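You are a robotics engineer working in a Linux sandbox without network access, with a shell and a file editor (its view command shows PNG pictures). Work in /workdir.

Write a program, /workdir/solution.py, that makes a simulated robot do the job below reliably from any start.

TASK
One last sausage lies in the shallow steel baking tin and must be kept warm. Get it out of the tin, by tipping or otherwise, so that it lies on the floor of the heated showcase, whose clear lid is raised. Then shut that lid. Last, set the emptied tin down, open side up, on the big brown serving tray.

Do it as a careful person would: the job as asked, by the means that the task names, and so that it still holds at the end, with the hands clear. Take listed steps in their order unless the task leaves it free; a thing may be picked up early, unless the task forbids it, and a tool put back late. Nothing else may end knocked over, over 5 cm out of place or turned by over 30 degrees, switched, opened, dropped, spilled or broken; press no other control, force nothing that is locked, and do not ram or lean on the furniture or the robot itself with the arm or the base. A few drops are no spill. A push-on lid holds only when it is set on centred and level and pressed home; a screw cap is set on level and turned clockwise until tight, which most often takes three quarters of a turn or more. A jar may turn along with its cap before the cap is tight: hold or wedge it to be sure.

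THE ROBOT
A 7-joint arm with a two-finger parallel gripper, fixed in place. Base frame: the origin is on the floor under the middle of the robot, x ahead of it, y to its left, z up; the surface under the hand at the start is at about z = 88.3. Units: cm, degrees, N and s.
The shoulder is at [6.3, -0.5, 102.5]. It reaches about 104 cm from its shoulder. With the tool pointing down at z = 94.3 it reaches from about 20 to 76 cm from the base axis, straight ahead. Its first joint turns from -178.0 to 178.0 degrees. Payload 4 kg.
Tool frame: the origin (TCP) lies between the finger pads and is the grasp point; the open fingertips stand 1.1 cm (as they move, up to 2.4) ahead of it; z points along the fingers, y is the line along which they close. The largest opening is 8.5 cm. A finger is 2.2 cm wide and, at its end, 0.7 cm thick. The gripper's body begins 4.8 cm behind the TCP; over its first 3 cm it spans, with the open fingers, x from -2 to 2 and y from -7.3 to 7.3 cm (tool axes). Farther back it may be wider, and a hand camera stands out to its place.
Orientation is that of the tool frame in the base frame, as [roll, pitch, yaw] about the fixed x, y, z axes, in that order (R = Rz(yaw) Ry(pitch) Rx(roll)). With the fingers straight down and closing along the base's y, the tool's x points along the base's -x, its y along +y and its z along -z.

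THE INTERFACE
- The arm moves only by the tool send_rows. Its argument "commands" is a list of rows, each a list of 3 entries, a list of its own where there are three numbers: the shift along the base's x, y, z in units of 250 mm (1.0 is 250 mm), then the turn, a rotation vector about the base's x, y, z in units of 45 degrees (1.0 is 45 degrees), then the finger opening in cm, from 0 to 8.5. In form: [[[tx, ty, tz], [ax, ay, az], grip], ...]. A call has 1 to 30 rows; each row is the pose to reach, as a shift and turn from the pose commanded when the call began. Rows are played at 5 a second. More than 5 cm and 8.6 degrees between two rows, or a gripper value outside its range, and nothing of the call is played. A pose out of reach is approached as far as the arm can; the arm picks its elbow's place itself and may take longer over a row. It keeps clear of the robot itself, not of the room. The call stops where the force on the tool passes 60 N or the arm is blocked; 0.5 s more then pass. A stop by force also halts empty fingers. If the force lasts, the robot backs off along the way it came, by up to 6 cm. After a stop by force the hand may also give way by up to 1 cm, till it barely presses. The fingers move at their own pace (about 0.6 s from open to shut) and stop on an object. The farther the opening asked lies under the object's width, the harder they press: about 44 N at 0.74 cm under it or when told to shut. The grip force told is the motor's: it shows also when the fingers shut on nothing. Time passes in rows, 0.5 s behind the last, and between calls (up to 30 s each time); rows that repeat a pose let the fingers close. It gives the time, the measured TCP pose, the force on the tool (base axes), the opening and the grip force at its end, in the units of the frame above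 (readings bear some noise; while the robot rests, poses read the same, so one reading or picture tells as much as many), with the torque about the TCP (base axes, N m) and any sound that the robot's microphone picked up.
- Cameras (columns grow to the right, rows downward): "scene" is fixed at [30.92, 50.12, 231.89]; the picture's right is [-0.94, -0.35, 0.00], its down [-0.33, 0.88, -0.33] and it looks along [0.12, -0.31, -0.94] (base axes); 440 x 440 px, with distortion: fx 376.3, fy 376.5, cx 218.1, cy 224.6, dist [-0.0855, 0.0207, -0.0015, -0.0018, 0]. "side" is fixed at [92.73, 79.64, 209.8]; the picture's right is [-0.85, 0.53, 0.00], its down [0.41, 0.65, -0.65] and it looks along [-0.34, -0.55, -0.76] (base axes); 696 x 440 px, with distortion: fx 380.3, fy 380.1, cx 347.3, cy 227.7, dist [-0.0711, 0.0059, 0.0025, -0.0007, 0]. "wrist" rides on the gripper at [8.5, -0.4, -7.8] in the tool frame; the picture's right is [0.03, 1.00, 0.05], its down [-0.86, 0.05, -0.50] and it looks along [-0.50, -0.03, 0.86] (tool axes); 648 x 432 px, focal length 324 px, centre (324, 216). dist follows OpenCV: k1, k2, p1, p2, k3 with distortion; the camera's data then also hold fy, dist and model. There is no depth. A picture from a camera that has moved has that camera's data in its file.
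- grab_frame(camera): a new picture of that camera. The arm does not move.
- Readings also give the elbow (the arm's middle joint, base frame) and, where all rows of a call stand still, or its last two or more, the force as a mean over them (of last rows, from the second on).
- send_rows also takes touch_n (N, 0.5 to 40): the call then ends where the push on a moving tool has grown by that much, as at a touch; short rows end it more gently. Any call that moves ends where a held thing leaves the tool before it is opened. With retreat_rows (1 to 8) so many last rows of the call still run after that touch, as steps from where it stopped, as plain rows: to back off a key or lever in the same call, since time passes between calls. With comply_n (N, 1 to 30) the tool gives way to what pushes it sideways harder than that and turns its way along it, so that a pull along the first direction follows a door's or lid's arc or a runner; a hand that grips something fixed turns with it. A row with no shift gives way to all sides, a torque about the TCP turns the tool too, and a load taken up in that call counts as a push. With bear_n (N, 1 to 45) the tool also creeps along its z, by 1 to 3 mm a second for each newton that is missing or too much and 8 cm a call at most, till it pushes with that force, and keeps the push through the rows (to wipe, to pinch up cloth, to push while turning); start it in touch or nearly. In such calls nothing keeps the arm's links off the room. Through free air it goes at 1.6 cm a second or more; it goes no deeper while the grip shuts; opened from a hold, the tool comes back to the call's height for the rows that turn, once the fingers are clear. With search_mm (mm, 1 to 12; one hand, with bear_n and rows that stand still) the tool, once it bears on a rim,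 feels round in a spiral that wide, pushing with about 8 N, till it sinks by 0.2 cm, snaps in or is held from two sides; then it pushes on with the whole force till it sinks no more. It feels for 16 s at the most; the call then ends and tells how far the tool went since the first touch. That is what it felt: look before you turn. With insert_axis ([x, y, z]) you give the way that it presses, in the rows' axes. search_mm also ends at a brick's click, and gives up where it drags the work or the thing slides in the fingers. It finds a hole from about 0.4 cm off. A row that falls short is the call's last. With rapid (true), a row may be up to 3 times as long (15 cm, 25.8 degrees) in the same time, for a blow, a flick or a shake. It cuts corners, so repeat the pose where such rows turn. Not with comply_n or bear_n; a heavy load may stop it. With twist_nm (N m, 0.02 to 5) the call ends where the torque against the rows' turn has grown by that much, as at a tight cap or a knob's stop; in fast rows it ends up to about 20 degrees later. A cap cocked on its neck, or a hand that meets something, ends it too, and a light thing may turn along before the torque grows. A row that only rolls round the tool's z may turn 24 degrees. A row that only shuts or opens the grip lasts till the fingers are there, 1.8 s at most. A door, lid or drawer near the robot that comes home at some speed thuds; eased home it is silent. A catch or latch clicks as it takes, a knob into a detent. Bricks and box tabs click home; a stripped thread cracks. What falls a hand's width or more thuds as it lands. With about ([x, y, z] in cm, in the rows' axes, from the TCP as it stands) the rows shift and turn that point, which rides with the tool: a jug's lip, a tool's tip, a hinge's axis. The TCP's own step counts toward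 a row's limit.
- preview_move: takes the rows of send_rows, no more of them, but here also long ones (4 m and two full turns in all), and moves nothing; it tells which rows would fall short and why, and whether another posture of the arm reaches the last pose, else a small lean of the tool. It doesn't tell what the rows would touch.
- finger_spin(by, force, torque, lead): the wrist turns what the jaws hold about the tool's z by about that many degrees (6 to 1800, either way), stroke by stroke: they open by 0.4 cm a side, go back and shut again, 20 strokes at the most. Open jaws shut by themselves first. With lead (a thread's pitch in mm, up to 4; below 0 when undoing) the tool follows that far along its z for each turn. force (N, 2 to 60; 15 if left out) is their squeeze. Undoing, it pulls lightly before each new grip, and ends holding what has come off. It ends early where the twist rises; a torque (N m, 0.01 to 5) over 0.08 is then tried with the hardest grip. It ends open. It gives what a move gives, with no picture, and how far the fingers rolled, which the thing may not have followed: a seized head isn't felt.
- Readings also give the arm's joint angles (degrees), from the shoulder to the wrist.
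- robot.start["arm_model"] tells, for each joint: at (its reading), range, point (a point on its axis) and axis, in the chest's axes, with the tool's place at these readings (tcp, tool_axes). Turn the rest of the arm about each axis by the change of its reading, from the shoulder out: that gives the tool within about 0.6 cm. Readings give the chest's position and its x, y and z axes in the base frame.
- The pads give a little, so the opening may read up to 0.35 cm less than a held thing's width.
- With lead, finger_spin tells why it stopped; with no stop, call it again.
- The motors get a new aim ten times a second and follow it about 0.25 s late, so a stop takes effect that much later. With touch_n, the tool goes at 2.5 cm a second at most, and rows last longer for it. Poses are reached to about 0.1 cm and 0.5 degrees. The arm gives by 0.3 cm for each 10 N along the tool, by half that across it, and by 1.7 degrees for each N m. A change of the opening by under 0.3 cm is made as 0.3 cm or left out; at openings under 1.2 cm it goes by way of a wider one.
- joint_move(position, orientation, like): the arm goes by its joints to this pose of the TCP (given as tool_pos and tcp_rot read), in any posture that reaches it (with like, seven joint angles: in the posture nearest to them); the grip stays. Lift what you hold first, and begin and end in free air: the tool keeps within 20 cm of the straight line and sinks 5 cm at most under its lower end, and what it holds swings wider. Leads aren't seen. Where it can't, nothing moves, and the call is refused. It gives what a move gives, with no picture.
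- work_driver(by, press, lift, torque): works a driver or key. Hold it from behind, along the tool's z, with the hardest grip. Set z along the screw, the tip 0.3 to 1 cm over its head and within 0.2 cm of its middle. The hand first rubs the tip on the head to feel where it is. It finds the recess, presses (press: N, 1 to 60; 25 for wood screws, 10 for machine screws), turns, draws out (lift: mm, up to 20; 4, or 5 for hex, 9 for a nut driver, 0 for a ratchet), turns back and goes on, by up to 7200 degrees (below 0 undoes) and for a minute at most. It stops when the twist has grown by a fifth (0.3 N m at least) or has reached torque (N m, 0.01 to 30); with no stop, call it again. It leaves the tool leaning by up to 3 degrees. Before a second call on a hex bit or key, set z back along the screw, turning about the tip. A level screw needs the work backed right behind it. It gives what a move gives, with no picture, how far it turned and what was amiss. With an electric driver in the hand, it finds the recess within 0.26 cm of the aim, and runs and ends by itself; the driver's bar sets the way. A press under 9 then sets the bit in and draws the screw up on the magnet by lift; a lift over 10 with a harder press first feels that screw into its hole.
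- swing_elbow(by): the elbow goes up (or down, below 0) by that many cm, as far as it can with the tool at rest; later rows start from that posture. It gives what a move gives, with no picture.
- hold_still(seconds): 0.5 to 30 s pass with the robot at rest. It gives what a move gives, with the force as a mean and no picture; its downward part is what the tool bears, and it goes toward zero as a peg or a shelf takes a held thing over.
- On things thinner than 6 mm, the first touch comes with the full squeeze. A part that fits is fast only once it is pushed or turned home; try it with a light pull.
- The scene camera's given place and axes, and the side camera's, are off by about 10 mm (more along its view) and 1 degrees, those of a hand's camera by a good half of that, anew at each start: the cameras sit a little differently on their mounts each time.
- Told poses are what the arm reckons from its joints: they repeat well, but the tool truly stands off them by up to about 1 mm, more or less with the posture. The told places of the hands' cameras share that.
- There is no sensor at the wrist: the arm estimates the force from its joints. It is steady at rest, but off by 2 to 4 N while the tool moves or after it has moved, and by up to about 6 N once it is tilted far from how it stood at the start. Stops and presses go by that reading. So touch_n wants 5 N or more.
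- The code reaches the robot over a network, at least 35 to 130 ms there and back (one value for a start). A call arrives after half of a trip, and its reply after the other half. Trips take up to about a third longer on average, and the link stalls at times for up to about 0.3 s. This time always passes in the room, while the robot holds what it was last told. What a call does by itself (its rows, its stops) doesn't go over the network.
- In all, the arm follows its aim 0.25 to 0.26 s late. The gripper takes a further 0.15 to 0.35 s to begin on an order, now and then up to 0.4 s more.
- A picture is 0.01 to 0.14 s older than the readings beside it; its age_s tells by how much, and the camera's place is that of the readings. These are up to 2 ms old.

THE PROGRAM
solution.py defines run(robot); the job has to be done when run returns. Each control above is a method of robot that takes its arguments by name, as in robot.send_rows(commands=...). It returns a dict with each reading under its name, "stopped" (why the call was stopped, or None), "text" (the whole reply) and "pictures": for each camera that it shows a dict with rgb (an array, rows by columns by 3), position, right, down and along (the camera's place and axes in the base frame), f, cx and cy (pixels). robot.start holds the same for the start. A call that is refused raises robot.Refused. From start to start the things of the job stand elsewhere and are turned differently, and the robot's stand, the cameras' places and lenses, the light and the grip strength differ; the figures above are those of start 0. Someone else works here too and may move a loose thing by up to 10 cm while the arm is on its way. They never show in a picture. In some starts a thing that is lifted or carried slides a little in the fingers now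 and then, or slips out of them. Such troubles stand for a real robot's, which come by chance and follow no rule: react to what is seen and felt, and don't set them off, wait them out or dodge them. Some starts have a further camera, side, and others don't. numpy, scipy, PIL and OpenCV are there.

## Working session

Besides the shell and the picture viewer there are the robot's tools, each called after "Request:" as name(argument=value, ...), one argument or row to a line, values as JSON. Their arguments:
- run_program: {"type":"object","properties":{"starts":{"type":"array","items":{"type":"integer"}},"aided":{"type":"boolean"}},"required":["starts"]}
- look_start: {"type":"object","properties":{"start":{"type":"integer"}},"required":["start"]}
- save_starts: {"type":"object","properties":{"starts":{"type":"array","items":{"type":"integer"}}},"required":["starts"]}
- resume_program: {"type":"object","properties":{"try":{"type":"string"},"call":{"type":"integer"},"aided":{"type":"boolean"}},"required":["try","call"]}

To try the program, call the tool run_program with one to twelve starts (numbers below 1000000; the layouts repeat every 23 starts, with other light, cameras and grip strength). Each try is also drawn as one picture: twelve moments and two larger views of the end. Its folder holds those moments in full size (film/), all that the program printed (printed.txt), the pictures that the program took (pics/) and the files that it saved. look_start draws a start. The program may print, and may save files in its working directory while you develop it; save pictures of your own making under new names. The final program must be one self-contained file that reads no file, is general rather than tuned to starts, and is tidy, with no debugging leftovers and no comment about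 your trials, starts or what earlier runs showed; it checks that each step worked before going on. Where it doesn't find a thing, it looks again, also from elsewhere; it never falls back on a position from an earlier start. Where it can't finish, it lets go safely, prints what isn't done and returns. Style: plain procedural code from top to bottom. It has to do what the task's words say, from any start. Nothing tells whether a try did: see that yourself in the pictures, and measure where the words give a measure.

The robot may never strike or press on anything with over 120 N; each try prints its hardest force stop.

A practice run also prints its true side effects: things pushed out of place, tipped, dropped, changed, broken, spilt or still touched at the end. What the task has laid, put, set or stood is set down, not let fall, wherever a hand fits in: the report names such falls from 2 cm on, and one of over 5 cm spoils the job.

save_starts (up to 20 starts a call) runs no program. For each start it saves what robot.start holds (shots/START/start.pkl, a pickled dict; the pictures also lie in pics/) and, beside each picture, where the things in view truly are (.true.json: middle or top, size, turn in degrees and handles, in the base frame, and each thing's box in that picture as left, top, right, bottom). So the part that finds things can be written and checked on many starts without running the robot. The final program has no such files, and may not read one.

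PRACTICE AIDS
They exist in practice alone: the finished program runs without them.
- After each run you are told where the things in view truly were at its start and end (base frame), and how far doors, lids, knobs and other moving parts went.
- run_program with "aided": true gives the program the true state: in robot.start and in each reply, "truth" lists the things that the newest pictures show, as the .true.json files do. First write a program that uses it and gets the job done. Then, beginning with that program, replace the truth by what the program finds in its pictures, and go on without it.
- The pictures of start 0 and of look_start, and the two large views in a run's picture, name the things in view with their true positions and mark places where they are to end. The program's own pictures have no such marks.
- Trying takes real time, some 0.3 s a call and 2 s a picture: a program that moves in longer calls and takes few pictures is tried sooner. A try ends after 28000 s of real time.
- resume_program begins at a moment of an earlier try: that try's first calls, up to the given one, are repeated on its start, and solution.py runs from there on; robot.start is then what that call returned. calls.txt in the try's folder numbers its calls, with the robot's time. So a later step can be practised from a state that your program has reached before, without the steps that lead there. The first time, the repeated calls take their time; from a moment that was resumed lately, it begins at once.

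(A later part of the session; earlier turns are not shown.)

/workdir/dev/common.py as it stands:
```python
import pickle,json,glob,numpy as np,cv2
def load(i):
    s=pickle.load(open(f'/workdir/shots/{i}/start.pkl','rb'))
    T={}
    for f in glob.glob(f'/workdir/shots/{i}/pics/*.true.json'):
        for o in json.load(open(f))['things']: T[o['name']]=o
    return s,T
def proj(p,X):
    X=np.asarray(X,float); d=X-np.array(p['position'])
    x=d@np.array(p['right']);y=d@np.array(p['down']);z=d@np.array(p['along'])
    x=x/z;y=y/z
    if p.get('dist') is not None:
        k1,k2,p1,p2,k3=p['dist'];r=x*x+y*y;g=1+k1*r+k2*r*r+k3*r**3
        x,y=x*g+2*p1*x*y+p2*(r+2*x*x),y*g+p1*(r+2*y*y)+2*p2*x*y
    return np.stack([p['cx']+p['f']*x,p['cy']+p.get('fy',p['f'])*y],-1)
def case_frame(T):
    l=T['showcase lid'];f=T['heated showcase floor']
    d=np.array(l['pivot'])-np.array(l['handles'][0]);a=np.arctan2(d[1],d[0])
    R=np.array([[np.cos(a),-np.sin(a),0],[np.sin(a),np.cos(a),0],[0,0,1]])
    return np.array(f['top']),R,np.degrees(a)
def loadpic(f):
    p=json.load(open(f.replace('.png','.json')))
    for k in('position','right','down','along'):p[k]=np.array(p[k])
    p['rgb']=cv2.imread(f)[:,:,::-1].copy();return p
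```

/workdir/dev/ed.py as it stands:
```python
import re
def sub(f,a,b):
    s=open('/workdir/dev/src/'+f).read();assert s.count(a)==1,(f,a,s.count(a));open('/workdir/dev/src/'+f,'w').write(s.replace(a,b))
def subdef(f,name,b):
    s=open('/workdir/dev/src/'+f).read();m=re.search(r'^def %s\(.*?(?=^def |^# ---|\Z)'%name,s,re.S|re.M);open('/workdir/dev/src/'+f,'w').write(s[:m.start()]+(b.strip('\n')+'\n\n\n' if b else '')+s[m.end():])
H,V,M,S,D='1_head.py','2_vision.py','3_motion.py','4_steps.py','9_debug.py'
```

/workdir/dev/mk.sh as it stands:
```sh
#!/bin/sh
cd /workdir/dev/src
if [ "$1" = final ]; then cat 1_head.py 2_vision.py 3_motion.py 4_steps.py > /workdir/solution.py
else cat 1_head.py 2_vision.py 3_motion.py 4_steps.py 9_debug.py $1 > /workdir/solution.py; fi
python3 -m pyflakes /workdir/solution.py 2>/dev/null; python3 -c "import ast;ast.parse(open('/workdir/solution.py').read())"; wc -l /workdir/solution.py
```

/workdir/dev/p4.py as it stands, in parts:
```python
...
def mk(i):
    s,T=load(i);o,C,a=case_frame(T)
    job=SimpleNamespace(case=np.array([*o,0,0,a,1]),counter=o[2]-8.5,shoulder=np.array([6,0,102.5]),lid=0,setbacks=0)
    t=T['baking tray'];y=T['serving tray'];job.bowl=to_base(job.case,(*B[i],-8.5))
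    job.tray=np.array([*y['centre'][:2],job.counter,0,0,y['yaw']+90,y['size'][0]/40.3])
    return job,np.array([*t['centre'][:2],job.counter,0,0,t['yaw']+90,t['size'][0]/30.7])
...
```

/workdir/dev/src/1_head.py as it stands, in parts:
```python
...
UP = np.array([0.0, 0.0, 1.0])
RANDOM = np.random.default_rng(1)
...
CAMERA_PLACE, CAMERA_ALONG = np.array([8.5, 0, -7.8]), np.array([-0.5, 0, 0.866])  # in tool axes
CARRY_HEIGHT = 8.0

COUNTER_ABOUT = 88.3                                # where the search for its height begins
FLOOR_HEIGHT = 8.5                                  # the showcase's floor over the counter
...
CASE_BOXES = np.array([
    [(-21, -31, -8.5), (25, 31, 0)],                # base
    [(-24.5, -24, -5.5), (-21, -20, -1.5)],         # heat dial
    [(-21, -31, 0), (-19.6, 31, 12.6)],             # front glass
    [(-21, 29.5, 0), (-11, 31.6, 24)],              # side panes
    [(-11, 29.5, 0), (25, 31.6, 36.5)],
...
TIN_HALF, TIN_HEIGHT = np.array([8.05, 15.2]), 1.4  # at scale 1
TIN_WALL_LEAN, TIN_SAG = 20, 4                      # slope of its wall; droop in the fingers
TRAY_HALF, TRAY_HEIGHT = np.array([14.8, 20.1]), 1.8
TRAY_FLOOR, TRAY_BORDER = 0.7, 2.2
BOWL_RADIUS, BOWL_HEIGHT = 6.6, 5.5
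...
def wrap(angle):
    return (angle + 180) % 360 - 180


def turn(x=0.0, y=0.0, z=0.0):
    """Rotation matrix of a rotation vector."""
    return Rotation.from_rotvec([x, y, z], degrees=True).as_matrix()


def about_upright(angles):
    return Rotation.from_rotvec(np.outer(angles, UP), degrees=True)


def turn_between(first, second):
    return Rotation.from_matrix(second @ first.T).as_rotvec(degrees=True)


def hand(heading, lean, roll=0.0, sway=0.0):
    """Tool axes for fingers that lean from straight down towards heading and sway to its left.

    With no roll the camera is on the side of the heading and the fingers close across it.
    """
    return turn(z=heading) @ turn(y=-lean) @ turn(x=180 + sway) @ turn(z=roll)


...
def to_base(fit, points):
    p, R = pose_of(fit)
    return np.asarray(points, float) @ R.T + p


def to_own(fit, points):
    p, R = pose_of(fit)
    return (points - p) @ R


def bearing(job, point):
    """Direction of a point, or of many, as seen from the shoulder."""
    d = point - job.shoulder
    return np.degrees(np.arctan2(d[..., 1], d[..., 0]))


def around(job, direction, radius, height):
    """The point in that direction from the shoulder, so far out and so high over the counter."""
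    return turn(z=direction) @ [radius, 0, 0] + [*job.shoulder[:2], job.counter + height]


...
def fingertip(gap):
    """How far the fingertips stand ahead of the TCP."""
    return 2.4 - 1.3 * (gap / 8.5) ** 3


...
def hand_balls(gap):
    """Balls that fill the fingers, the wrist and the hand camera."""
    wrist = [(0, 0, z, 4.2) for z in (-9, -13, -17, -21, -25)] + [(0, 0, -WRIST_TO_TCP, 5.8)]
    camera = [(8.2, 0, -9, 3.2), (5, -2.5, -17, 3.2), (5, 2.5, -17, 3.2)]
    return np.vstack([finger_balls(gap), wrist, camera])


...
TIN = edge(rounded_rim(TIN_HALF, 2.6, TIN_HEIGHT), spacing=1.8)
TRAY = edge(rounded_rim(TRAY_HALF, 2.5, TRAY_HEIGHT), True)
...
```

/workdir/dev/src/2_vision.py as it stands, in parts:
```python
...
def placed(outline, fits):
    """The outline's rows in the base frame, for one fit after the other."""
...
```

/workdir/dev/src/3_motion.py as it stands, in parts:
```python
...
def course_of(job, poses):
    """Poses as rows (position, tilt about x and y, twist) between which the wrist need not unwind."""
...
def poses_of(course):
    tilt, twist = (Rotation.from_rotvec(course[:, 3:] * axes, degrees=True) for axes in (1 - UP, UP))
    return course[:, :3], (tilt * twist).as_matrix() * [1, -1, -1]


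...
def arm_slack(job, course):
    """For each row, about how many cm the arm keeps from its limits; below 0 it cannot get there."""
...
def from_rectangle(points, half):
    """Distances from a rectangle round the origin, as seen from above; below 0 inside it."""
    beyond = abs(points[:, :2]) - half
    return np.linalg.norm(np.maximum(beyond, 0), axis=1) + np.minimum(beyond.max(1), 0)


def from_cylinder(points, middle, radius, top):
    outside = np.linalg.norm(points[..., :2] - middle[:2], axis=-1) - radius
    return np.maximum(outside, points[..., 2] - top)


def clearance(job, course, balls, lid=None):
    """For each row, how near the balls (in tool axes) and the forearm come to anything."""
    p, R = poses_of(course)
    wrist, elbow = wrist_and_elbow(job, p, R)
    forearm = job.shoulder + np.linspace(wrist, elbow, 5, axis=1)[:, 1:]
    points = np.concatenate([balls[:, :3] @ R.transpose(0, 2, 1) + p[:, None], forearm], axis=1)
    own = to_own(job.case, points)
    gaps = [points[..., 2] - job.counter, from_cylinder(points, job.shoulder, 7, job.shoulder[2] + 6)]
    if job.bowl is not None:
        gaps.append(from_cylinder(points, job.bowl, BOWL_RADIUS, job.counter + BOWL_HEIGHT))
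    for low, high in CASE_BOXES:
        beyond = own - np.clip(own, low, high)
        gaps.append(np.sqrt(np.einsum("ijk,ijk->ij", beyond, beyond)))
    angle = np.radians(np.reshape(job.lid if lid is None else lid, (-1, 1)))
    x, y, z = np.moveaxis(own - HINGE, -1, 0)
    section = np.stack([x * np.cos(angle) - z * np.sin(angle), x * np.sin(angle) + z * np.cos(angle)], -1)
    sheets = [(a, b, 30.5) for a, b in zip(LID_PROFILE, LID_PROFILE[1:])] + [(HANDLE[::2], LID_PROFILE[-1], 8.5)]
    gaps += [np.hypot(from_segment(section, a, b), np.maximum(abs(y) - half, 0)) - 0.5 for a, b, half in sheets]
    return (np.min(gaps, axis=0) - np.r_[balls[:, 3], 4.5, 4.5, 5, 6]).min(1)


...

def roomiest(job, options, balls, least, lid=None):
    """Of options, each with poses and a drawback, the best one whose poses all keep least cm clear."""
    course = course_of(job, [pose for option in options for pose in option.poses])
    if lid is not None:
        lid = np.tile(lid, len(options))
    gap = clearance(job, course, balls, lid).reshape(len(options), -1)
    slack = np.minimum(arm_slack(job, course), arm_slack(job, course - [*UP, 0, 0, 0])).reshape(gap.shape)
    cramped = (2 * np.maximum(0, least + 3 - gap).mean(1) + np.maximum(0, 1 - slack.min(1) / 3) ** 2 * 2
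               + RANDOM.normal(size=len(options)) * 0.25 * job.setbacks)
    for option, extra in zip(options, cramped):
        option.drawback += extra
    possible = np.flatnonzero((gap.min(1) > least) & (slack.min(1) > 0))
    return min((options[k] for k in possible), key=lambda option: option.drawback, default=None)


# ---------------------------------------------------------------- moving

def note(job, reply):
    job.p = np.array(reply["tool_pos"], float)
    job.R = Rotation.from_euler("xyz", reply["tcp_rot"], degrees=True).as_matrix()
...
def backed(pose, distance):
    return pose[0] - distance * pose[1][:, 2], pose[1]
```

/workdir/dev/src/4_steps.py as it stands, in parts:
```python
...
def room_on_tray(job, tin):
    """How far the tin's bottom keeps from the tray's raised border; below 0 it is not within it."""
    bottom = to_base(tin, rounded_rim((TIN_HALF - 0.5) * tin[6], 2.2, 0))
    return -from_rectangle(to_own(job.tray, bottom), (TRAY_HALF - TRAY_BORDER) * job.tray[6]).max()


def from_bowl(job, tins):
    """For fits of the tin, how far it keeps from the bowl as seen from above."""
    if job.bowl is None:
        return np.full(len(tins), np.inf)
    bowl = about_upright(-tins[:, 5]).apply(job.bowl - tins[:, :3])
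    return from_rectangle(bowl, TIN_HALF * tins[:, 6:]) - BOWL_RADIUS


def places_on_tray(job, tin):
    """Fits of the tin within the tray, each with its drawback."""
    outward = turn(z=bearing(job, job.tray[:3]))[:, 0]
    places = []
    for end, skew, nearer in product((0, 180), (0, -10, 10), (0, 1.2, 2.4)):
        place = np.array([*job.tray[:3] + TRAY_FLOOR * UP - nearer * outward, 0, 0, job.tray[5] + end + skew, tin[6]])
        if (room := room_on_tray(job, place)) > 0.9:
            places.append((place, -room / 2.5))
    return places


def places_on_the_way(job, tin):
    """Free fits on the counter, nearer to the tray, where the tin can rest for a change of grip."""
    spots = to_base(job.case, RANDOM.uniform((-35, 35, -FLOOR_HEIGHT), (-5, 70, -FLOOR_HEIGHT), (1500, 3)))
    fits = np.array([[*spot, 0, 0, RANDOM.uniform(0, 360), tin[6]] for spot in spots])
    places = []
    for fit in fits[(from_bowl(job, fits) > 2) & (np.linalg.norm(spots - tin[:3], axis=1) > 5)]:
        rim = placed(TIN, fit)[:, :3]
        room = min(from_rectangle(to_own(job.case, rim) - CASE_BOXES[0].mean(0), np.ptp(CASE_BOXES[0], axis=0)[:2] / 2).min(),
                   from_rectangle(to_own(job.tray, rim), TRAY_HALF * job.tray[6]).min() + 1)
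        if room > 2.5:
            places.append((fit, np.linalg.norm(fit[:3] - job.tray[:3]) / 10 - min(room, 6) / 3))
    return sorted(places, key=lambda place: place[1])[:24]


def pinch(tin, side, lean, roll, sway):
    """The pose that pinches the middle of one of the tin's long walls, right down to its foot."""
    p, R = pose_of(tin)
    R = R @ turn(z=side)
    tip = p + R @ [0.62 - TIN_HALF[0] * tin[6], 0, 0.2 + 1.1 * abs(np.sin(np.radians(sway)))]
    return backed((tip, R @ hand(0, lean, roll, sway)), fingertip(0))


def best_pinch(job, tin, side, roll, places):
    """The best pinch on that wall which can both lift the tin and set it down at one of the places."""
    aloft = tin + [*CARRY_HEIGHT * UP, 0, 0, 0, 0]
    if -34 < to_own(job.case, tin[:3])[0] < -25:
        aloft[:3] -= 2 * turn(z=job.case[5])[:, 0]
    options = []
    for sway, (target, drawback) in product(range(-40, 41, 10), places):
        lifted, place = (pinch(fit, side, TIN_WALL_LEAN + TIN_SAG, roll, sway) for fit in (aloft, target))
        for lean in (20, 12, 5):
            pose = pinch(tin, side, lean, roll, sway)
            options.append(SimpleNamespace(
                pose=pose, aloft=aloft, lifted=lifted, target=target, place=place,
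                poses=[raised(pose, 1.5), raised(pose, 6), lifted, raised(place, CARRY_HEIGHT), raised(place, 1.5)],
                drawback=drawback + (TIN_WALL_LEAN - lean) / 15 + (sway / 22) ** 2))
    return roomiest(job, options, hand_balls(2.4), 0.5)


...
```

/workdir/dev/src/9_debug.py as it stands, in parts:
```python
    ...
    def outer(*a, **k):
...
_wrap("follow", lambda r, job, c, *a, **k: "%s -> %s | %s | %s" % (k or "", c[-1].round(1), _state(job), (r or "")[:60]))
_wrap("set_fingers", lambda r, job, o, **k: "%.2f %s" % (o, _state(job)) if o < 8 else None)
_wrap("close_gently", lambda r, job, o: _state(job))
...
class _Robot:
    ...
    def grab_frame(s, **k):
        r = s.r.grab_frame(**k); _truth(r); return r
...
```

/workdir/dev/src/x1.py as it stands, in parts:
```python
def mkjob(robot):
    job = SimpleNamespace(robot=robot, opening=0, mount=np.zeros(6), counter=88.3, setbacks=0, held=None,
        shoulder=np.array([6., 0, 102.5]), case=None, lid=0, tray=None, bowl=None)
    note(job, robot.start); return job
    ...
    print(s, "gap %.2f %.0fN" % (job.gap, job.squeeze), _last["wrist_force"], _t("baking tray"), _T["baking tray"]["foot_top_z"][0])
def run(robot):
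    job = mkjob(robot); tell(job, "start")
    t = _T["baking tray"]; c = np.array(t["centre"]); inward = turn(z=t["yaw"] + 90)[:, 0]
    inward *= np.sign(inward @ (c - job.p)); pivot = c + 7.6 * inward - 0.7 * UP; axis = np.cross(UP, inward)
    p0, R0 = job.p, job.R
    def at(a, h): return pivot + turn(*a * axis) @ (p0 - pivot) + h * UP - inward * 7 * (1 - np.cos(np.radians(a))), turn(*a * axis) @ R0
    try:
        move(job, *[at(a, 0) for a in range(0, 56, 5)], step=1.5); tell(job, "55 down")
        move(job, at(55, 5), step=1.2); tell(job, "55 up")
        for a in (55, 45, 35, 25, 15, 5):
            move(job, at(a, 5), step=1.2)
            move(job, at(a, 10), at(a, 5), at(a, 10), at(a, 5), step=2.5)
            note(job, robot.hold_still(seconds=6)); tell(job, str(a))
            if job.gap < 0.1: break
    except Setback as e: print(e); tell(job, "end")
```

```bash
cd /workdir/dev && sed -i 's/_wrap("set_fingers", lambda r, job, o, \*\*k/_wrap("set_fingers", lambda r, job, o, *a, **k/' src/9_debug.py && ./mk.sh x2.py
```

```text
1254 /workdir/solution.py
```

Request:
resume_program(
  try="011_start62",
  call=76,
  aided=true,
)

```text
start 62: the program ran to its end; ended at 454 s after 157 calls; force stops 0; side effects: the hand isn't clear of baking tray; picture: runs/015_start62/film.png
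truly, at the start (base frame, cm): sausage middle [17.3, -31.7, 90.3], turned -129.0 degrees; heated showcase floor top [25.4, -80.9, 97.5], turned -129.0 degrees; showcase lid middle [22.5, -78.5, 145.6], turned to 60.6 degrees (shut 0.0, open 72.0); baking tray middle [17.4, -31.5, 89.7], turned -129.0 degrees; serving tray middle [71.1, -43.4, 90.0], turned -57.0 degrees; cereal bowl middle [37.2, -11.1, 91.6], turned -84.0 degrees; bread plate middle [37.6, -5.8, 75.5], turned 53.0 degrees
truly, at the end (base frame, cm): sausage middle [30.3, -65.4, 98.5], turned -128.0 degrees; heated showcase floor top [25.4, -80.9, 97.5], turned -129.0 degrees; showcase lid middle [20.6, -77.0, 126.7], turned to -0.0 degrees (shut 0.0, open 72.0); baking tray middle [19.0, -31.8, 89.7], turned -129.0 degrees; serving tray middle [71.1, -43.4, 90.0], turned -57.0 degrees; cereal bowl middle [37.2, -11.1, 91.6], turned -84.0 degrees; bread plate middle [37.6, -5.8, 75.5], turned 53.0 degrees
truly, parts that move: showcase lid turns from 0 (shut) to 72 (open) degrees: 60.6 at the start, -0 to 60.6 on the way, -0 at the end
(20, 0, 1.25, 0) z 0.04 0.07 F 1 gap 0.40 20N: 0.61 0.61 0.61 0.61 gap 0.61 22N [-1.8, -1.1, -2.4]  TRUE [17.1, -31.5, 91.8] yaw -129.0 tilt 15 88.9
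(20, 0, 0.65, 0) z -0.09 -0.05 F 1 gap 0.40 20N: 0.61 0.61 0.61 0.61 gap 0.61 22N [-1.5, -1.0, -2.6]  TRUE [17.3, -31.3, 91.9] yaw -129.0 tilt 15 88.8
(20, 0, 0.65, 0.4) z -0.07 -0.12 F 18 gap 0.40 20N: 0.61 0.61 0.61 0.61 gap 0.61 22N [-0.7, -0.5, -2.1]  TRUE [17.3, -31.2, 91.7] yaw -129.0 tilt 14 88.9
(14, 0, 0.8, 0.4) z -0.06 -0.09 F 11 gap 0.50 22N: 0.58 0.61 0.58 0.58 gap 0.58 22N [-0.8, -0.6, -3.0]  TRUE [17.6, -31.1, 91.6] yaw -129.0 tilt 14 88.9
(27, 0, 0.75, 0.4) z 0.05 -0.04 F 12 gap 0.43 21N: 0.61 0.61 0.61 0.61 gap 0.61 22N [-0.5, -0.4, -3.1]  TRUE [17.8, -31.1, 91.8] yaw -129.0 tilt 15 88.9
(20, 20, 0.65, 0.4) z -0.13 -0.14 F 12 gap 0.40 20N: 0.61 0.61 0.61 0.61 gap 0.61 22N [-0.9, -1.0, -3.0]  TRUE [18.1, -31.2, 91.7] yaw -128.0 tilt 14 88.9
(20, 40, 0.65, 0.4) z -0.08 -0.10 F 12 gap 0.40 20N: 0.61 0.61 0.61 0.61 gap 0.61 22N [-0.1, -1.9, -1.8]  TRUE [18.4, -31.3, 91.7] yaw -128.0 tilt 14 88.9
(20, 40, 1.25, 0) z -0.00 -0.00 F 2 gap 0.40 20N: 0.61 0.61 0.61 0.61 gap 0.61 23N [-2.0, -2.5, -2.2]  TRUE [18.7, -31.4, 91.9] yaw -128.0 tilt 15 88.8
(20, 0, 0.6, 0.9) z -0.09 -0.14 F 26 gap 0.40 20N: 0.58 0.58 0.58 0.58 gap 0.58 22N [-1.3, -0.7, -3.3]  TRUE [18.7, -31.6, 91.5] yaw -129.0 tilt 13 88.9
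(5, 0, 1.0, 0.4) z 0.01 -0.00 F 6 gap 0.68 22N: 0.58 0.58 0.58 0.58 gap 0.58 22N [-2.1, 0.4, -2.9]  TRUE [18.8, -31.5, 91.6] yaw -129.0 tilt 13 88.9
```

```bash
cd /workdir/dev && grep -nE " (30[0-9]|310)\." ../runs/011_start61/calls.txt; python3 - <<'E'
s=open('src/x1.py').read()
s=s[:s.index('def run')]+'''
def run(robot):
    job = mkjob(robot); print(job.joints)
    if abs(job.joints[4]) < 90:
        for c in robot.start["pictures"] or ["scene", "wrist"]: robot.grab_frame(camera=c)
        print(robot.start["text"][:600]); return
    for p, lean, like in [(job.p, 0, [26,-13,0,93,0,100,0]), (job.p, 0, [26,-13,0,93,0,100,0]), (around(job, 26, 30, 45), 60, [26,-40,0,110,0,50,0]), (around(job, 26, 35, 55), 90, [26,-40,0,110,0,20,0]), (around(job, 26, 21, 29.5), 0, [26,-13,0,93,0,100,0])]:
        try:
            r = robot.joint_move(position=p.tolist(), orientation=Rotation.from_matrix(hand(26, lean)).as_euler("xyz", degrees=True).tolist(), like=like)
            print(r["joint angles"], r["stopped"], r["clock"])
        except robot.Refused as e: print("refused", e)
'''
open('src/x3.py','w').write(s)
E
./mk.sh x3.py
```

```text
153:153 301.3 s send_rows
154:154 304.8 s send_rows
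155:155 309.9 s send_rows
156:156 310.9 s send_rows
1243 /workdir/solution.py
```

Request:
resume_program(
  try="011_start61",
  call=154,
)

```text
start 61: the program ran to its end; ended at 326 s after 5 calls; force stops 0; side effects: none; picture: runs/016_start61/film.png
truly, at the start (base frame, cm): sausage middle [42.0, 6.7, 89.9], turned -88.0 degrees; heated showcase floor top [75.9, -21.1, 97.0], turned -88.0 degrees; showcase lid middle [72.3, -21.2, 145.2], turned to 61.1 degrees (shut 0.0, open 72.0); baking tray middle [42.0, 7.0, 89.1], turned -88.0 degrees; serving tray middle [80.8, 43.8, 89.4], turned -174.0 degrees
truly, at the end (base frame, cm): sausage middle [69.6, -11.3, 98.1], turned -88.0 degrees; heated showcase floor top [75.9, -21.1, 97.0], turned -88.0 degrees; showcase lid middle [69.7, -21.3, 126.1], turned to -0.0 degrees (shut 0.0, open 72.0); baking tray middle [36.3, 0.7, 89.0], turned -89.0 degrees; serving tray middle [80.8, 43.8, 89.4], turned -174.0 degrees
truly, parts that move: showcase lid turns from 0 (shut) to 72 (open) degrees: 61.1 at the start, -0 to 61.1 on the way, -0 at the end; showcase heat dial turns from 0 (shut) to 180 (open) degrees: 0 at the start, 0 to 0 on the way, 0 at the end
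[53.8, -15.3, 18.2, 93.6, -175.5, -100.9, 171.0]
refused it found no way there; nothing moved
refused it found no way there; nothing moved
[25.3, -37.5, 0.4, 103.4, -1.1, 54.0, 1.3] None 318.1
<frozen runpy>:88: UserWarning: Gimbal lock detected. Setting third angle to zero since it is not possible to uniquely determine all angles.
[25.8, -38.9, 0.3, 114.0, -1.6, 15.0, 2.0] None 320.8
[25.5, -13.7, 0.1, 93.8, -0.1, 99.9, 0.5] None 325.8
```

Request:
resume_program(
  try="011_start53",
  call=97,
)

```text
start 53: the program ran to its end; ended at 211 s after 2 calls; force stops 1, the hardest at 60 N; side effects: none; picture: runs/017_start53/film.png
truly, at the start (base frame, cm): sausage middle [37.5, 9.7, 89.6], turned -92.0 degrees; heated showcase floor top [68.3, -20.0, 96.7], turned -92.0 degrees; showcase lid middle [64.1, -19.8, 144.0], turned to 58.0 degrees (shut 0.0, open 72.0); baking tray middle [37.5, 9.9, 88.9], turned -92.0 degrees; serving tray middle [77.7, 37.0, 89.2], turned 41.0 degrees; showcase heat dial middle [45.6, -41.3, 93.2], turned to 0.0 degrees (shut 0.0, open 180.0)
truly, at the end (base frame, cm): sausage middle [63.0, -10.0, 97.7], turned -89.0 degrees; heated showcase floor top [68.3, -20.0, 96.7], turned -92.0 degrees; showcase lid middle [62.1, -19.8, 125.8], turned to -0.0 degrees (shut 0.0, open 72.0); baking tray middle [31.3, 22.9, 88.7], turned -92.0 degrees; serving tray middle [77.7, 37.0, 89.2], turned 41.0 degrees; cereal bowl middle [37.6, 45.0, 90.8], turned -80.0 degrees
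truly, parts that move: showcase lid turns from 0 (shut) to 72 (open) degrees: 58 at the start, -0 to 58 on the way, -0 at the end; showcase heat dial turns from 0 (shut) to 180 (open) degrees: 0 at the start, 0 to 0 on the way, 0 at the end
[33.2, -2.4, -38.7, 123.5, 26.5, 56.1, -22.0]
clock: 210.7
tool_pos: [25.13, 22.5, 99.7]
tcp_rot: [157.5, -7.8, 66.1]
wrist_force: [3.8, -0.5, 0.2]
ft_torque: [0.09, 0.53, 0.03]
finger_gap: 0.0
grasp_force: 20.7
joint angles: [33.2, -2.4, -38.7, 123.5, 26.5, 56.1, -22.0]
elbow: [4.59, -1.7, 144.51]
joints allow a turn about the tool's z of: [150.0, -200.0]
chest position: [0.04, 0.01, 102.47]
chest axes: [[1.0, -0.0001, -0.0002], [0.0001, 1.0, 0.0001], [0.0002, -0.0001, 1.0]]
stops so far: 1, the hardest at 60 N
stopped in row 6: the force on the tool passed its limit at 60 N (the readings are from after the stop); the commanded pose is n
```

```bash
cd /workdir/runs/017_start53 && ls pics film | head -30; python3 - <<'E'
import cv2,glob,numpy as np
F=sorted(glob.glob('pics/*.png'))[-2:]
ims=[cv2.imread(f) for f in F];ims=[cv2.resize(i,None,fx=600/i.shape[0],fy=600/i.shape[0]) for i in ims]
cv2.imwrite('/workdir/dev/out/m.png',np.hstack([i[:600] for i in ims]))
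E
```

```text
film:
00_0s.png
01_17s.png
02_58s.png
03_71s.png
04_83s.png
05_100s.png
06_113s.png
07_134s.png
08_152s.png
09_170s.png
10_202s.png
11_211s.png

pics:
123_scene.json
123_scene.png
124_wrist.json
124_wrist.png
```

View /workdir/dev/out/m.png

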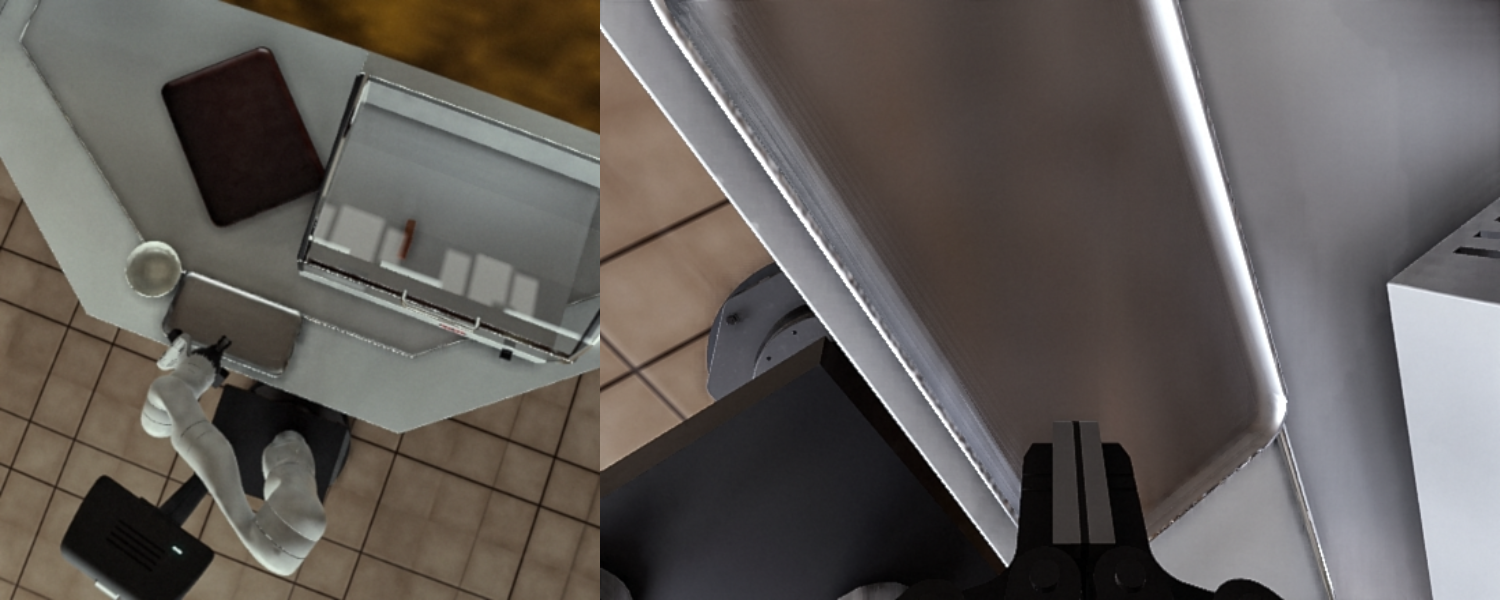

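```bash
cd /workdir/dev && python3 - <<'E'
s=open('src/x1.py').read()
s=s[:s.index('def run')]+'''
def run(robot):
    job = mkjob(robot); print(job.joints)
    for rel, roll, sway, D in [(60,90,-30,82),(80,-90,-30,82),(-60,-90,30,82),(-60,90,30,82),(0,90,0,100)]:
        tin = np.array([*around(job, -30, D, 8), 0, 0, -30 + rel, 1]); a = course_of(job, [(job.p, job.R), pinch(tin, 0, 20, roll, sway)])
        p, R = poses_of(np.linspace(*a, 10)[1:]); t = _time.time()
        r = robot.preview_move(commands=[[((p - job.p) / 25).tolist(), (turn_between(job.R, R) / 45).tolist(), 0.] for p, R in zip(p, R)])
        print(arm_slack(job, a), {k: v for k, v in r.items() if k != "pictures"}, _time.time() - t)
'''
open('src/x3.py','w').write(s)
E
./mk.sh x3.py
```

```text
1240 /workdir/solution.py
```

Request:
resume_program(
  try="011_start62",
  call=76,
)

```text
start 62: the program ran to its end; ended at 174 s after 5 calls; force stops 0; side effects: none; picture: runs/018_start62/film.png
truly, at the start (base frame, cm): sausage middle [17.3, -31.7, 90.3], turned -129.0 degrees; heated showcase floor top [25.4, -80.9, 97.5], turned -129.0 degrees; showcase lid middle [22.5, -78.5, 145.6], turned to 60.6 degrees (shut 0.0, open 72.0); baking tray middle [17.4, -31.5, 89.7], turned -129.0 degrees; serving tray middle [71.1, -43.4, 90.0], turned -57.0 degrees; cereal bowl middle [37.2, -11.1, 91.6], turned -84.0 degrees; bread plate middle [37.6, -5.8, 75.5], turned 53.0 degrees
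truly, at the end (base frame, cm): sausage middle [30.3, -65.4, 98.5], turned -128.0 degrees; heated showcase floor top [25.4, -80.9, 97.5], turned -129.0 degrees; showcase lid middle [20.6, -77.0, 126.7], turned to -0.0 degrees (shut 0.0, open 72.0); baking tray middle [17.4, -31.5, 89.7], turned -129.0 degrees; serving tray middle [71.1, -43.4, 90.0], turned -57.0 degrees; cereal bowl middle [37.2, -11.1, 91.6], turned -84.0 degrees; bread plate middle [37.6, -5.8, 75.5], turned 53.0 degrees
truly, parts that move: showcase lid turns from 0 (shut) to 72 (open) degrees: 60.6 at the start, -0 to 60.6 on the way, -0 at the end
[-28.6, -6.1, 38.7, 125.4, 5.9, 44.4, -6.1]
[9.8  9.29] {'stopped': None, 'text': 'every row is in reach', 'every row is in reach': ''} 0.2172536849975586
[ 9.8  -5.16] {'stopped': None, 'text': 'would fall short: row 9 (row 9: joint 4 at its end (1 is at the shoulder); short by 3.3 cm and 167.0 degrees; another posture of the arm reaches the last pose)', 'would fall short': 'row 9 (row 9: joint 4 at its end (1 is at the shoulder); short by 3.3 cm and 167.0 degrees; another posture of the arm reaches the last pose)'} 1.143810749053955
[9.8  9.29] {'stopped': None, 'text': 'every row is in reach', 'every row is in reach': ''} 0.16899871826171875
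[ 9.8  -1.36] {'stopped': None, 'text': 'every row is in reach', 'every row is in reach': ''} 0.18377995491027832
[  9.8  -12.62] {'stopped': None, 'text': 'would fall short: row 8, 9 (row 8: joint 4 at its end (1 is at the shoulder); short by 5.8 cm and 4.0 degrees; no clear posture reaches the last pose from here)', 'would fall short': 'row 8, 9 (row 8: joint 4 at its end (1 is at the shoulder); short by 5.8 cm and 4.0 degrees; no clear posture reaches the last pose from here)'} 0.49895143508911133
```

```bash
cd /workdir/dev && python3 - <<'E'
from ed import *
sub(H,"CARRY_HEIGHT = 8.0\n","MAST, MAST_RADIUS = np.array([-4.5, 17.5]), 4.5      # on the robot's stand\nCARRY_HEIGHT = 4.5                                  # of the tin's lowest edge\n")
sub(M,"""from_cylinder(points, job.shoulder, 7, job.shoulder[2] + 6)]
""","""from_cylinder(points, job.shoulder, 7, job.shoulder[2] + 6),
            from_cylinder(points, MAST, MAST_RADIUS, np.inf)]
""")
sub(M,"""    beyond = abs(points[:, :2]) - half
    return np.linalg.norm(np.maximum(beyond, 0), axis=1) + np.minimum(beyond.max(1), 0)""","""    beyond = abs(points[..., :2]) - half
    return np.linalg.norm(np.maximum(beyond, 0), axis=-1) + np.minimum(beyond.max(-1), 0)""")
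subdef(S,'places_on_tray','''
def from_case(job, points):
    """How far points lie from the showcase's base, as seen from above."""
    low, high = CASE_BOXES[0]
    return from_rectangle(to_own(job.case, points) - (low + high) / 2, (high - low)[:2] / 2)


def tippings(job, tin, slides):
    """Fits of the tin as its wall at -x is raised in stages and it is then lifted, for each slide.

    The opposite edge stays just over the surface, which bears it as long as the fingers cannot,
    and makes the slide (x, y, turn). Also gives that edge's ends and middle at each stage.
    """
    half, reach = (TIN_HALF - 0.5) * tin[6]
    shares, lifts = np.array([0, 1 / 3, 2 / 3, 1, 1]), np.array([1.3, 1.3, 1.5, 2, CARRY_HEIGHT])
    x, y, yaw = np.transpose(slides)[..., None] * shares
    low = tin[:3] + np.stack([half + x, y, lifts + 0 * x], -1) @ turn(z=tin[5]).T
    inward = about_upright(tin[5] + yaw.ravel()).apply([1, 0, 0]).reshape(low.shape)
    tilts = np.radians(job.tilt * shares)[:, None]
    fits = np.tile(tin, (*yaw.shape, 1))
    fits[..., :3] = low + half * (np.sin(tilts) * UP - np.cos(tilts) * inward)
    fits[..., 4], fits[..., 5] = job.tilt * shares, tin[5] + yaw
    return fits, low + np.multiply.outer([-reach, 0, reach], np.cross(UP, inward))


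def tippings_on_counter(job, tin, sides, upward):
    """Tippings with their drawbacks in which the low edge is only drawn, never pushed, over the counter."""
    slides = np.array(list(product((1.5, 5, 9), (0, -4, 4), (0, -15, 15, -30, 30))))
    drawbacks = abs(slides) @ [1 / 10, 1 / 8, 1 / 25]
    slides[:, 0] = (slides[:, 0] + 0.25 * abs(slides[:, 2])) * (-1 if upward else 1)
    return [pair for side in sides
            for pair in zip(tippings(job, tin + [0, 0, 0, 0, 0, side, 0], slides)[0], drawbacks)]


def tippings_on_tray(job, tin):
    """Tippings with their drawbacks that lay the tin within the tray without pushing at its border."""
    outward = turn(z=bearing(job, job.tray[:3]))[:, 0]
    slides = np.array(list(product(range(0, -19, -6), (0, -5, 5), range(-75, 76, 15))))
    found = []
    for end, skew, nearer in product((0, 180), (0, -10, 10), (0, 1.2, 2.4)):
        middle = job.tray[:3] + TRAY_FLOOR * UP - nearer * outward
        place = np.array([*middle, 0, 0, job.tray[5] + end + skew, tin[6]])
        if (room := room_on_tray(job, place)) > 0.9:
            fits, low_edge = tippings(job, place, slides)
            out = from_rectangle(to_own(job.tray, low_edge), (TRAY_HALF - TRAY_BORDER) * job.tray[6])
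            out = np.maximum(0, out + 0.5)
            good = (np.diff(out) >= 0).all((0, 2)) & (out[1, :, -1] == 0)
            drawbacks = abs(slides) @ [1 / 15, 1 / 15, 1 / 30] + out.max((0, 2)) / 4 - room / 2.5
            found += zip(fits[good], drawbacks[good])
    return found
''')
subdef(S,'places_on_the_way','''
def resting_places(job, tin):
    """Some free fits on the counter where the tin can rest for a change of grip."""
    spots = to_base(job.case, RANDOM.uniform((-34, 0, -FLOOR_HEIGHT), (-10, 60, -FLOOR_HEIGHT), (4000, 3)))
    fits = np.array([[*spot, 0, 0, RANDOM.uniform(0, 180), tin[6]] for spot in spots])
    rims = placed(TIN, fits)[:, :3].reshape(len(fits), -1, 3)
    from_tray = from_rectangle(to_own(job.tray, rims), TRAY_HALF * job.tray[6])
    return fits[(np.minimum(from_case(job, rims), from_tray).min(1) > 2) & (from_bowl(job, fits) > 2.5)][:24]
''')
subdef(S,'pinch','''
def pinch(fits, lean, roll, sway):
    """For fits of the tin, poses that pinch the middle of its wall at -x, right down to the foot."""
    tip = np.array([0.62 - TIN_HALF[0] * fits[0, 6], 0, 0.2 + 1.1 * abs(np.sin(np.radians(sway)))])
    p, R = backed((tip, hand(0, lean, roll, sway)), fingertip(0))
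    turns = Rotation.from_euler("xyz", fits[:, 3:6], degrees=True).as_matrix()
    return list(zip(fits[:, :3] + turns @ p, turns @ R))
''')
subdef(S,'best_pinch','''
def best_tippings(job, candidates, grips):
    """For each grip (roll, sway) that can do one of the tippings, the best of them."""
    candidates = [(fits, drawback) for fits, drawback in candidates if tin_keeps_clear(job, fits)]
    best = {}
    for grip in grips if candidates else ():
        stages = np.array([fits for fits, _ in candidates])
        later, options = pinch(np.vstack(stages[:, 1:]), TIN_WALL_LEAN, *grip), []
        for lean in (TIN_WALL_LEAN, 10):
            for k, first in enumerate(pinch(stages[:, 0], lean, *grip)):
                options.append(SimpleNamespace(
                    fits=stages[k], poses=[first, *later[4 * k:4 * k + 4]],
                    drawback=candidates[k][1] + (TIN_WALL_LEAN - lean) / 20 + (grip[1] / 60) ** 2))
        if option := roomiest(job, options, hand_balls(2.4), 0.5):
            best[grip] = option
    return best


def tin_keeps_clear(job, fits):
    """Whether the tin keeps 2 cm from the showcase and the bowl through the fits, or at least gets no nearer."""
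    rims = placed(TIN, fits)[:, :3].reshape(len(fits), -1, 3)
    gaps = from_case(job, rims)
    if job.bowl is not None:
        gaps = np.minimum(gaps, from_cylinder(rims, job.bowl, BOWL_RADIUS, job.counter + BOWL_HEIGHT + 2))
    return gaps.min() >= min(2, gaps[0].min())


def legs(lifts, landings):
    """Pairs of a lift and a landing with the same grip, the best first."""
    pairs = [SimpleNamespace(up=lifts[grip], down=landings[grip],
                             drawback=lifts[grip].drawback + landings[grip].drawback)
             for grip in lifts if grip in landings]
    return sorted(pairs, key=lambda leg: leg.drawback)
''')
E
cat > p6.py <<'E'
import sys
from p4 import *
G=list(product((90,-90),range(-50,51,10)))
def row(t): return ' '.join(''.join('%d'%min(9,max(0,t[r,s].drawback+1)) if (r,s) in t else '.' for s in range(-50,51,10)) for r in (90,-90))
for i in range(int(sys.argv[1]),23,2):
    job,tin=mk(i);t0=time.time();job.tilt=float(sys.argv[2])
    down=best_tippings(job,tippings_on_tray(job,tin),G);t1=time.time();up=best_tippings(job,tippings_on_counter(job,tin,(0,180),True),G);t2=time.time()
    L=legs(up,down);s=''
    if not L or L[0].drawback>5:
        v=[]
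        for r in resting_places(job,tin):
            b=legs(best_tippings(job,tippings_on_counter(job,r,(0,180),True),down),down)
            a=b and legs(up,best_tippings(job,tippings_on_counter(job,r,(0,180),False),up))
            if a: v.append((round(a[0].drawback+b[0].drawback,1),*to_own(job.case,r[:3])[:2].round(),round(wrap(2*(r[5]-job.case[5]))/2)))
        s='%d %s'%(len(v),np.array(sorted(v)[:1]))
    print('%2d'%i,row(down),'|',row(up),L and '%.1f'%L[0].drawback,s,'%.0f %.0f %.0fs'%(t1-t0,t2-t1,time.time()-t2),flush=True)
E
(OMP_NUM_THREADS=1 python3 p6.py 0 56 > out/a.txt 2>&1 &  OMP_NUM_THREADS=1 python3 p6.py 1 56 > out/b.txt 2>&1; wait); cat out/a.txt out/b.txt | sort -n
```

```text
 0 1224......2 44........2 | .....43333. ..543233... [] 10 [[  8.5 -32.   34.    5. ]] 10 0 6s
 1 3469....... 56......8.. | .....33433. .5..323.... 10.0 19 [[  8.8 -16.   51.   86. ]] 10 0 5s
 2 1124.....33 335......31 | 44.3332332. .3.33333334 4.0  10 0 0s
 3 55679..95.. 667...754.. | 5...443333. ....4433345 5.7 0 [] 12 0 3s
 4 6569....96. 778....754. | .....43454. ....33.5... 9.1 4 [[ 13.1 -26.   42.  -44. ]] 9 0 4s
 5 2236....... 45......... | 46.8543333. .5.544344.. 5.1 11 [[  7.1 -14.   50.   62. ]] 9 0 4s
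 6 ...9....423 ......94322 | ......2333. ......4345. 4.1  12 0 0s
 7 ........... .......3112 | ....434.... .6..334.... [] 2 [[ 10. -33.  42. -59.]] 9 0 3s
 8 236........ 46......... | ....3.3464. ....3..6... [] 13 [[  8.2 -28.   52.  -37. ]] 12 0 3s
 9 .68........ .8......6.. | ....223333. .6..2226... 13.1 23 [[ 10.1 -24.   53.  -74. ]] 9 0 6s
10 ........757 .......6323 | ....432543. .6..33..... 6.7 12 [[  8.4 -31.   49.  -22. ]] 10 0 4s
11 ........... .......854. | ....223233. ..6422234.. 8.0 16 [[  8.5 -32.   44.   89. ]] 12 0 4s
12 ..9........ .......75.. | 4433333332. .3333333334 6.5 14 [[ 10.7 -31.   40.  -39. ]] 10 0 3s
13 ........678 ......52112 | ....223333. ....2225... 6.0 9 [[  5.7 -31.   47.   33. ]] 9 0 6s
14 358........ ........... | ...3333333. ...3333445. [] 2 [[ 10.4 -31.   40.  -42. ]] 9 0 2s
15 123........ 6........21 | 5544333333. .4433333334 3.9  9 0 0s
16 11125...322 345.....111 | ....333333. ....33.4334 2.6  9 0 0s
17 100124.3223 33....20001 | 5...222233. ....2222334 1.7  9 0 0s
18 469........ ........... | ....322333. ....3223334 [] 12 [[  9.1 -27.   49.  -69. ]] 12 0 3s
19 ........... .........74 | ......4733. ..4.323.... [] 0 [] 12 0 1s
20 358........ 6.......... | 5433333222. .3233333334 6.7 15 [[  8. -14.  50.  54.]] 9 0 5s
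21 .579.....55 .78....8533 | ..54332433. .4343344444 5.9 20 [[  8.7 -25.   49.  -28. ]] 9 0 7s
22 .578....325 .78...74322 | 5564443333. .4543433334 3.9  11 0 0s
```

```bash
cd /workdir/dev && python3 - <<'E'
from ed import *
subdef(M,'roomiest','''
def roomiest(job, options, balls, least, lid=None):
    """Of options, each with poses and a drawback, the best one whose poses all keep least cm clear."""
    rows = course_of(job, [pose for option in options for pose in option.poses])
    slack = np.minimum(arm_slack(job, rows), arm_slack(job, rows - [*UP, 0, 0, 0]))
    slack = slack.reshape(len(options), -1).min(1)
    in_reach = np.flatnonzero(slack > 0)
    if not len(in_reach):
        return None
    rows = np.vstack(rows.reshape(len(options), -1, 6)[in_reach])
    gaps = clearance(job, rows, balls, None if lid is None else np.tile(lid, len(in_reach)))
    possible = []
    for k, gap in zip(in_reach, gaps.reshape(len(in_reach), -1)):
        if gap.min() > least:
            cramped = np.maximum(0, least + 3 - gap).mean() + max(0, 1 - slack[k] / 3) ** 2
            options[k].drawback += 2 * cramped + 0.25 * job.setbacks * RANDOM.normal()
            possible.append(options[k])
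    return min(possible, key=lambda option: option.drawback, default=None)
''')
E
cat > p7.py <<'E'
import sys
from p4 import *
G=list(product((90,-90),range(-50,51,10)))
ims=[]
for i in (19,7,14,3):
    job,tin=mk(i);job.tilt=56;t0=time.time()
    down=best_tippings(job,tippings_on_tray(job,tin),G);print(time.time()-t0);up=best_tippings(job,tippings_on_counter(job,tin,(0,180),True),G)
    im=np.zeros((330,330,3),np.uint8);f=lambda X:(np.array([300,90])-3*to_own(job.case,X)[...,1::-1]).astype(np.int32)
    R=np.vstack([resting_places(job,tin) for _ in range(3)]);print(i,len(R))
    for r in R:
        b=legs(best_tippings(job,tippings_on_counter(job,r,(0,180),True),down),down)
        a=legs(up,best_tippings(job,tippings_on_counter(job,r,(0,180),False),up))
        cv2.polylines(im,[f(to_base(r,[(0,-5,0),(0,5,0)]))],True,(100,255*bool(b),255*bool(a)))
    cv2.circle(im,tuple(map(int,f(job.bowl))),20,(255,255,255),2);cv2.rectangle(im,(207,15),(400,153),(255,255,255),2);cv2.circle(im,tuple(map(int,f(job.shoulder))),5,(0,0,255),2);cv2.polylines(im,[f(placed(TRAY,job.tray)[:,:3]),f(placed(TIN,tin)[:,:3])],True,(255,255,255));ims.append(im)
cv2.imwrite('out/m.png',np.hstack(ims))
E
OMP_NUM_THREADS=1 python3 p7.py 0
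```

```text
3.2467994689941406
19 72
2.78778338432312
7 72
2.456409454345703
14 72
3.360377550125122
3 40
```

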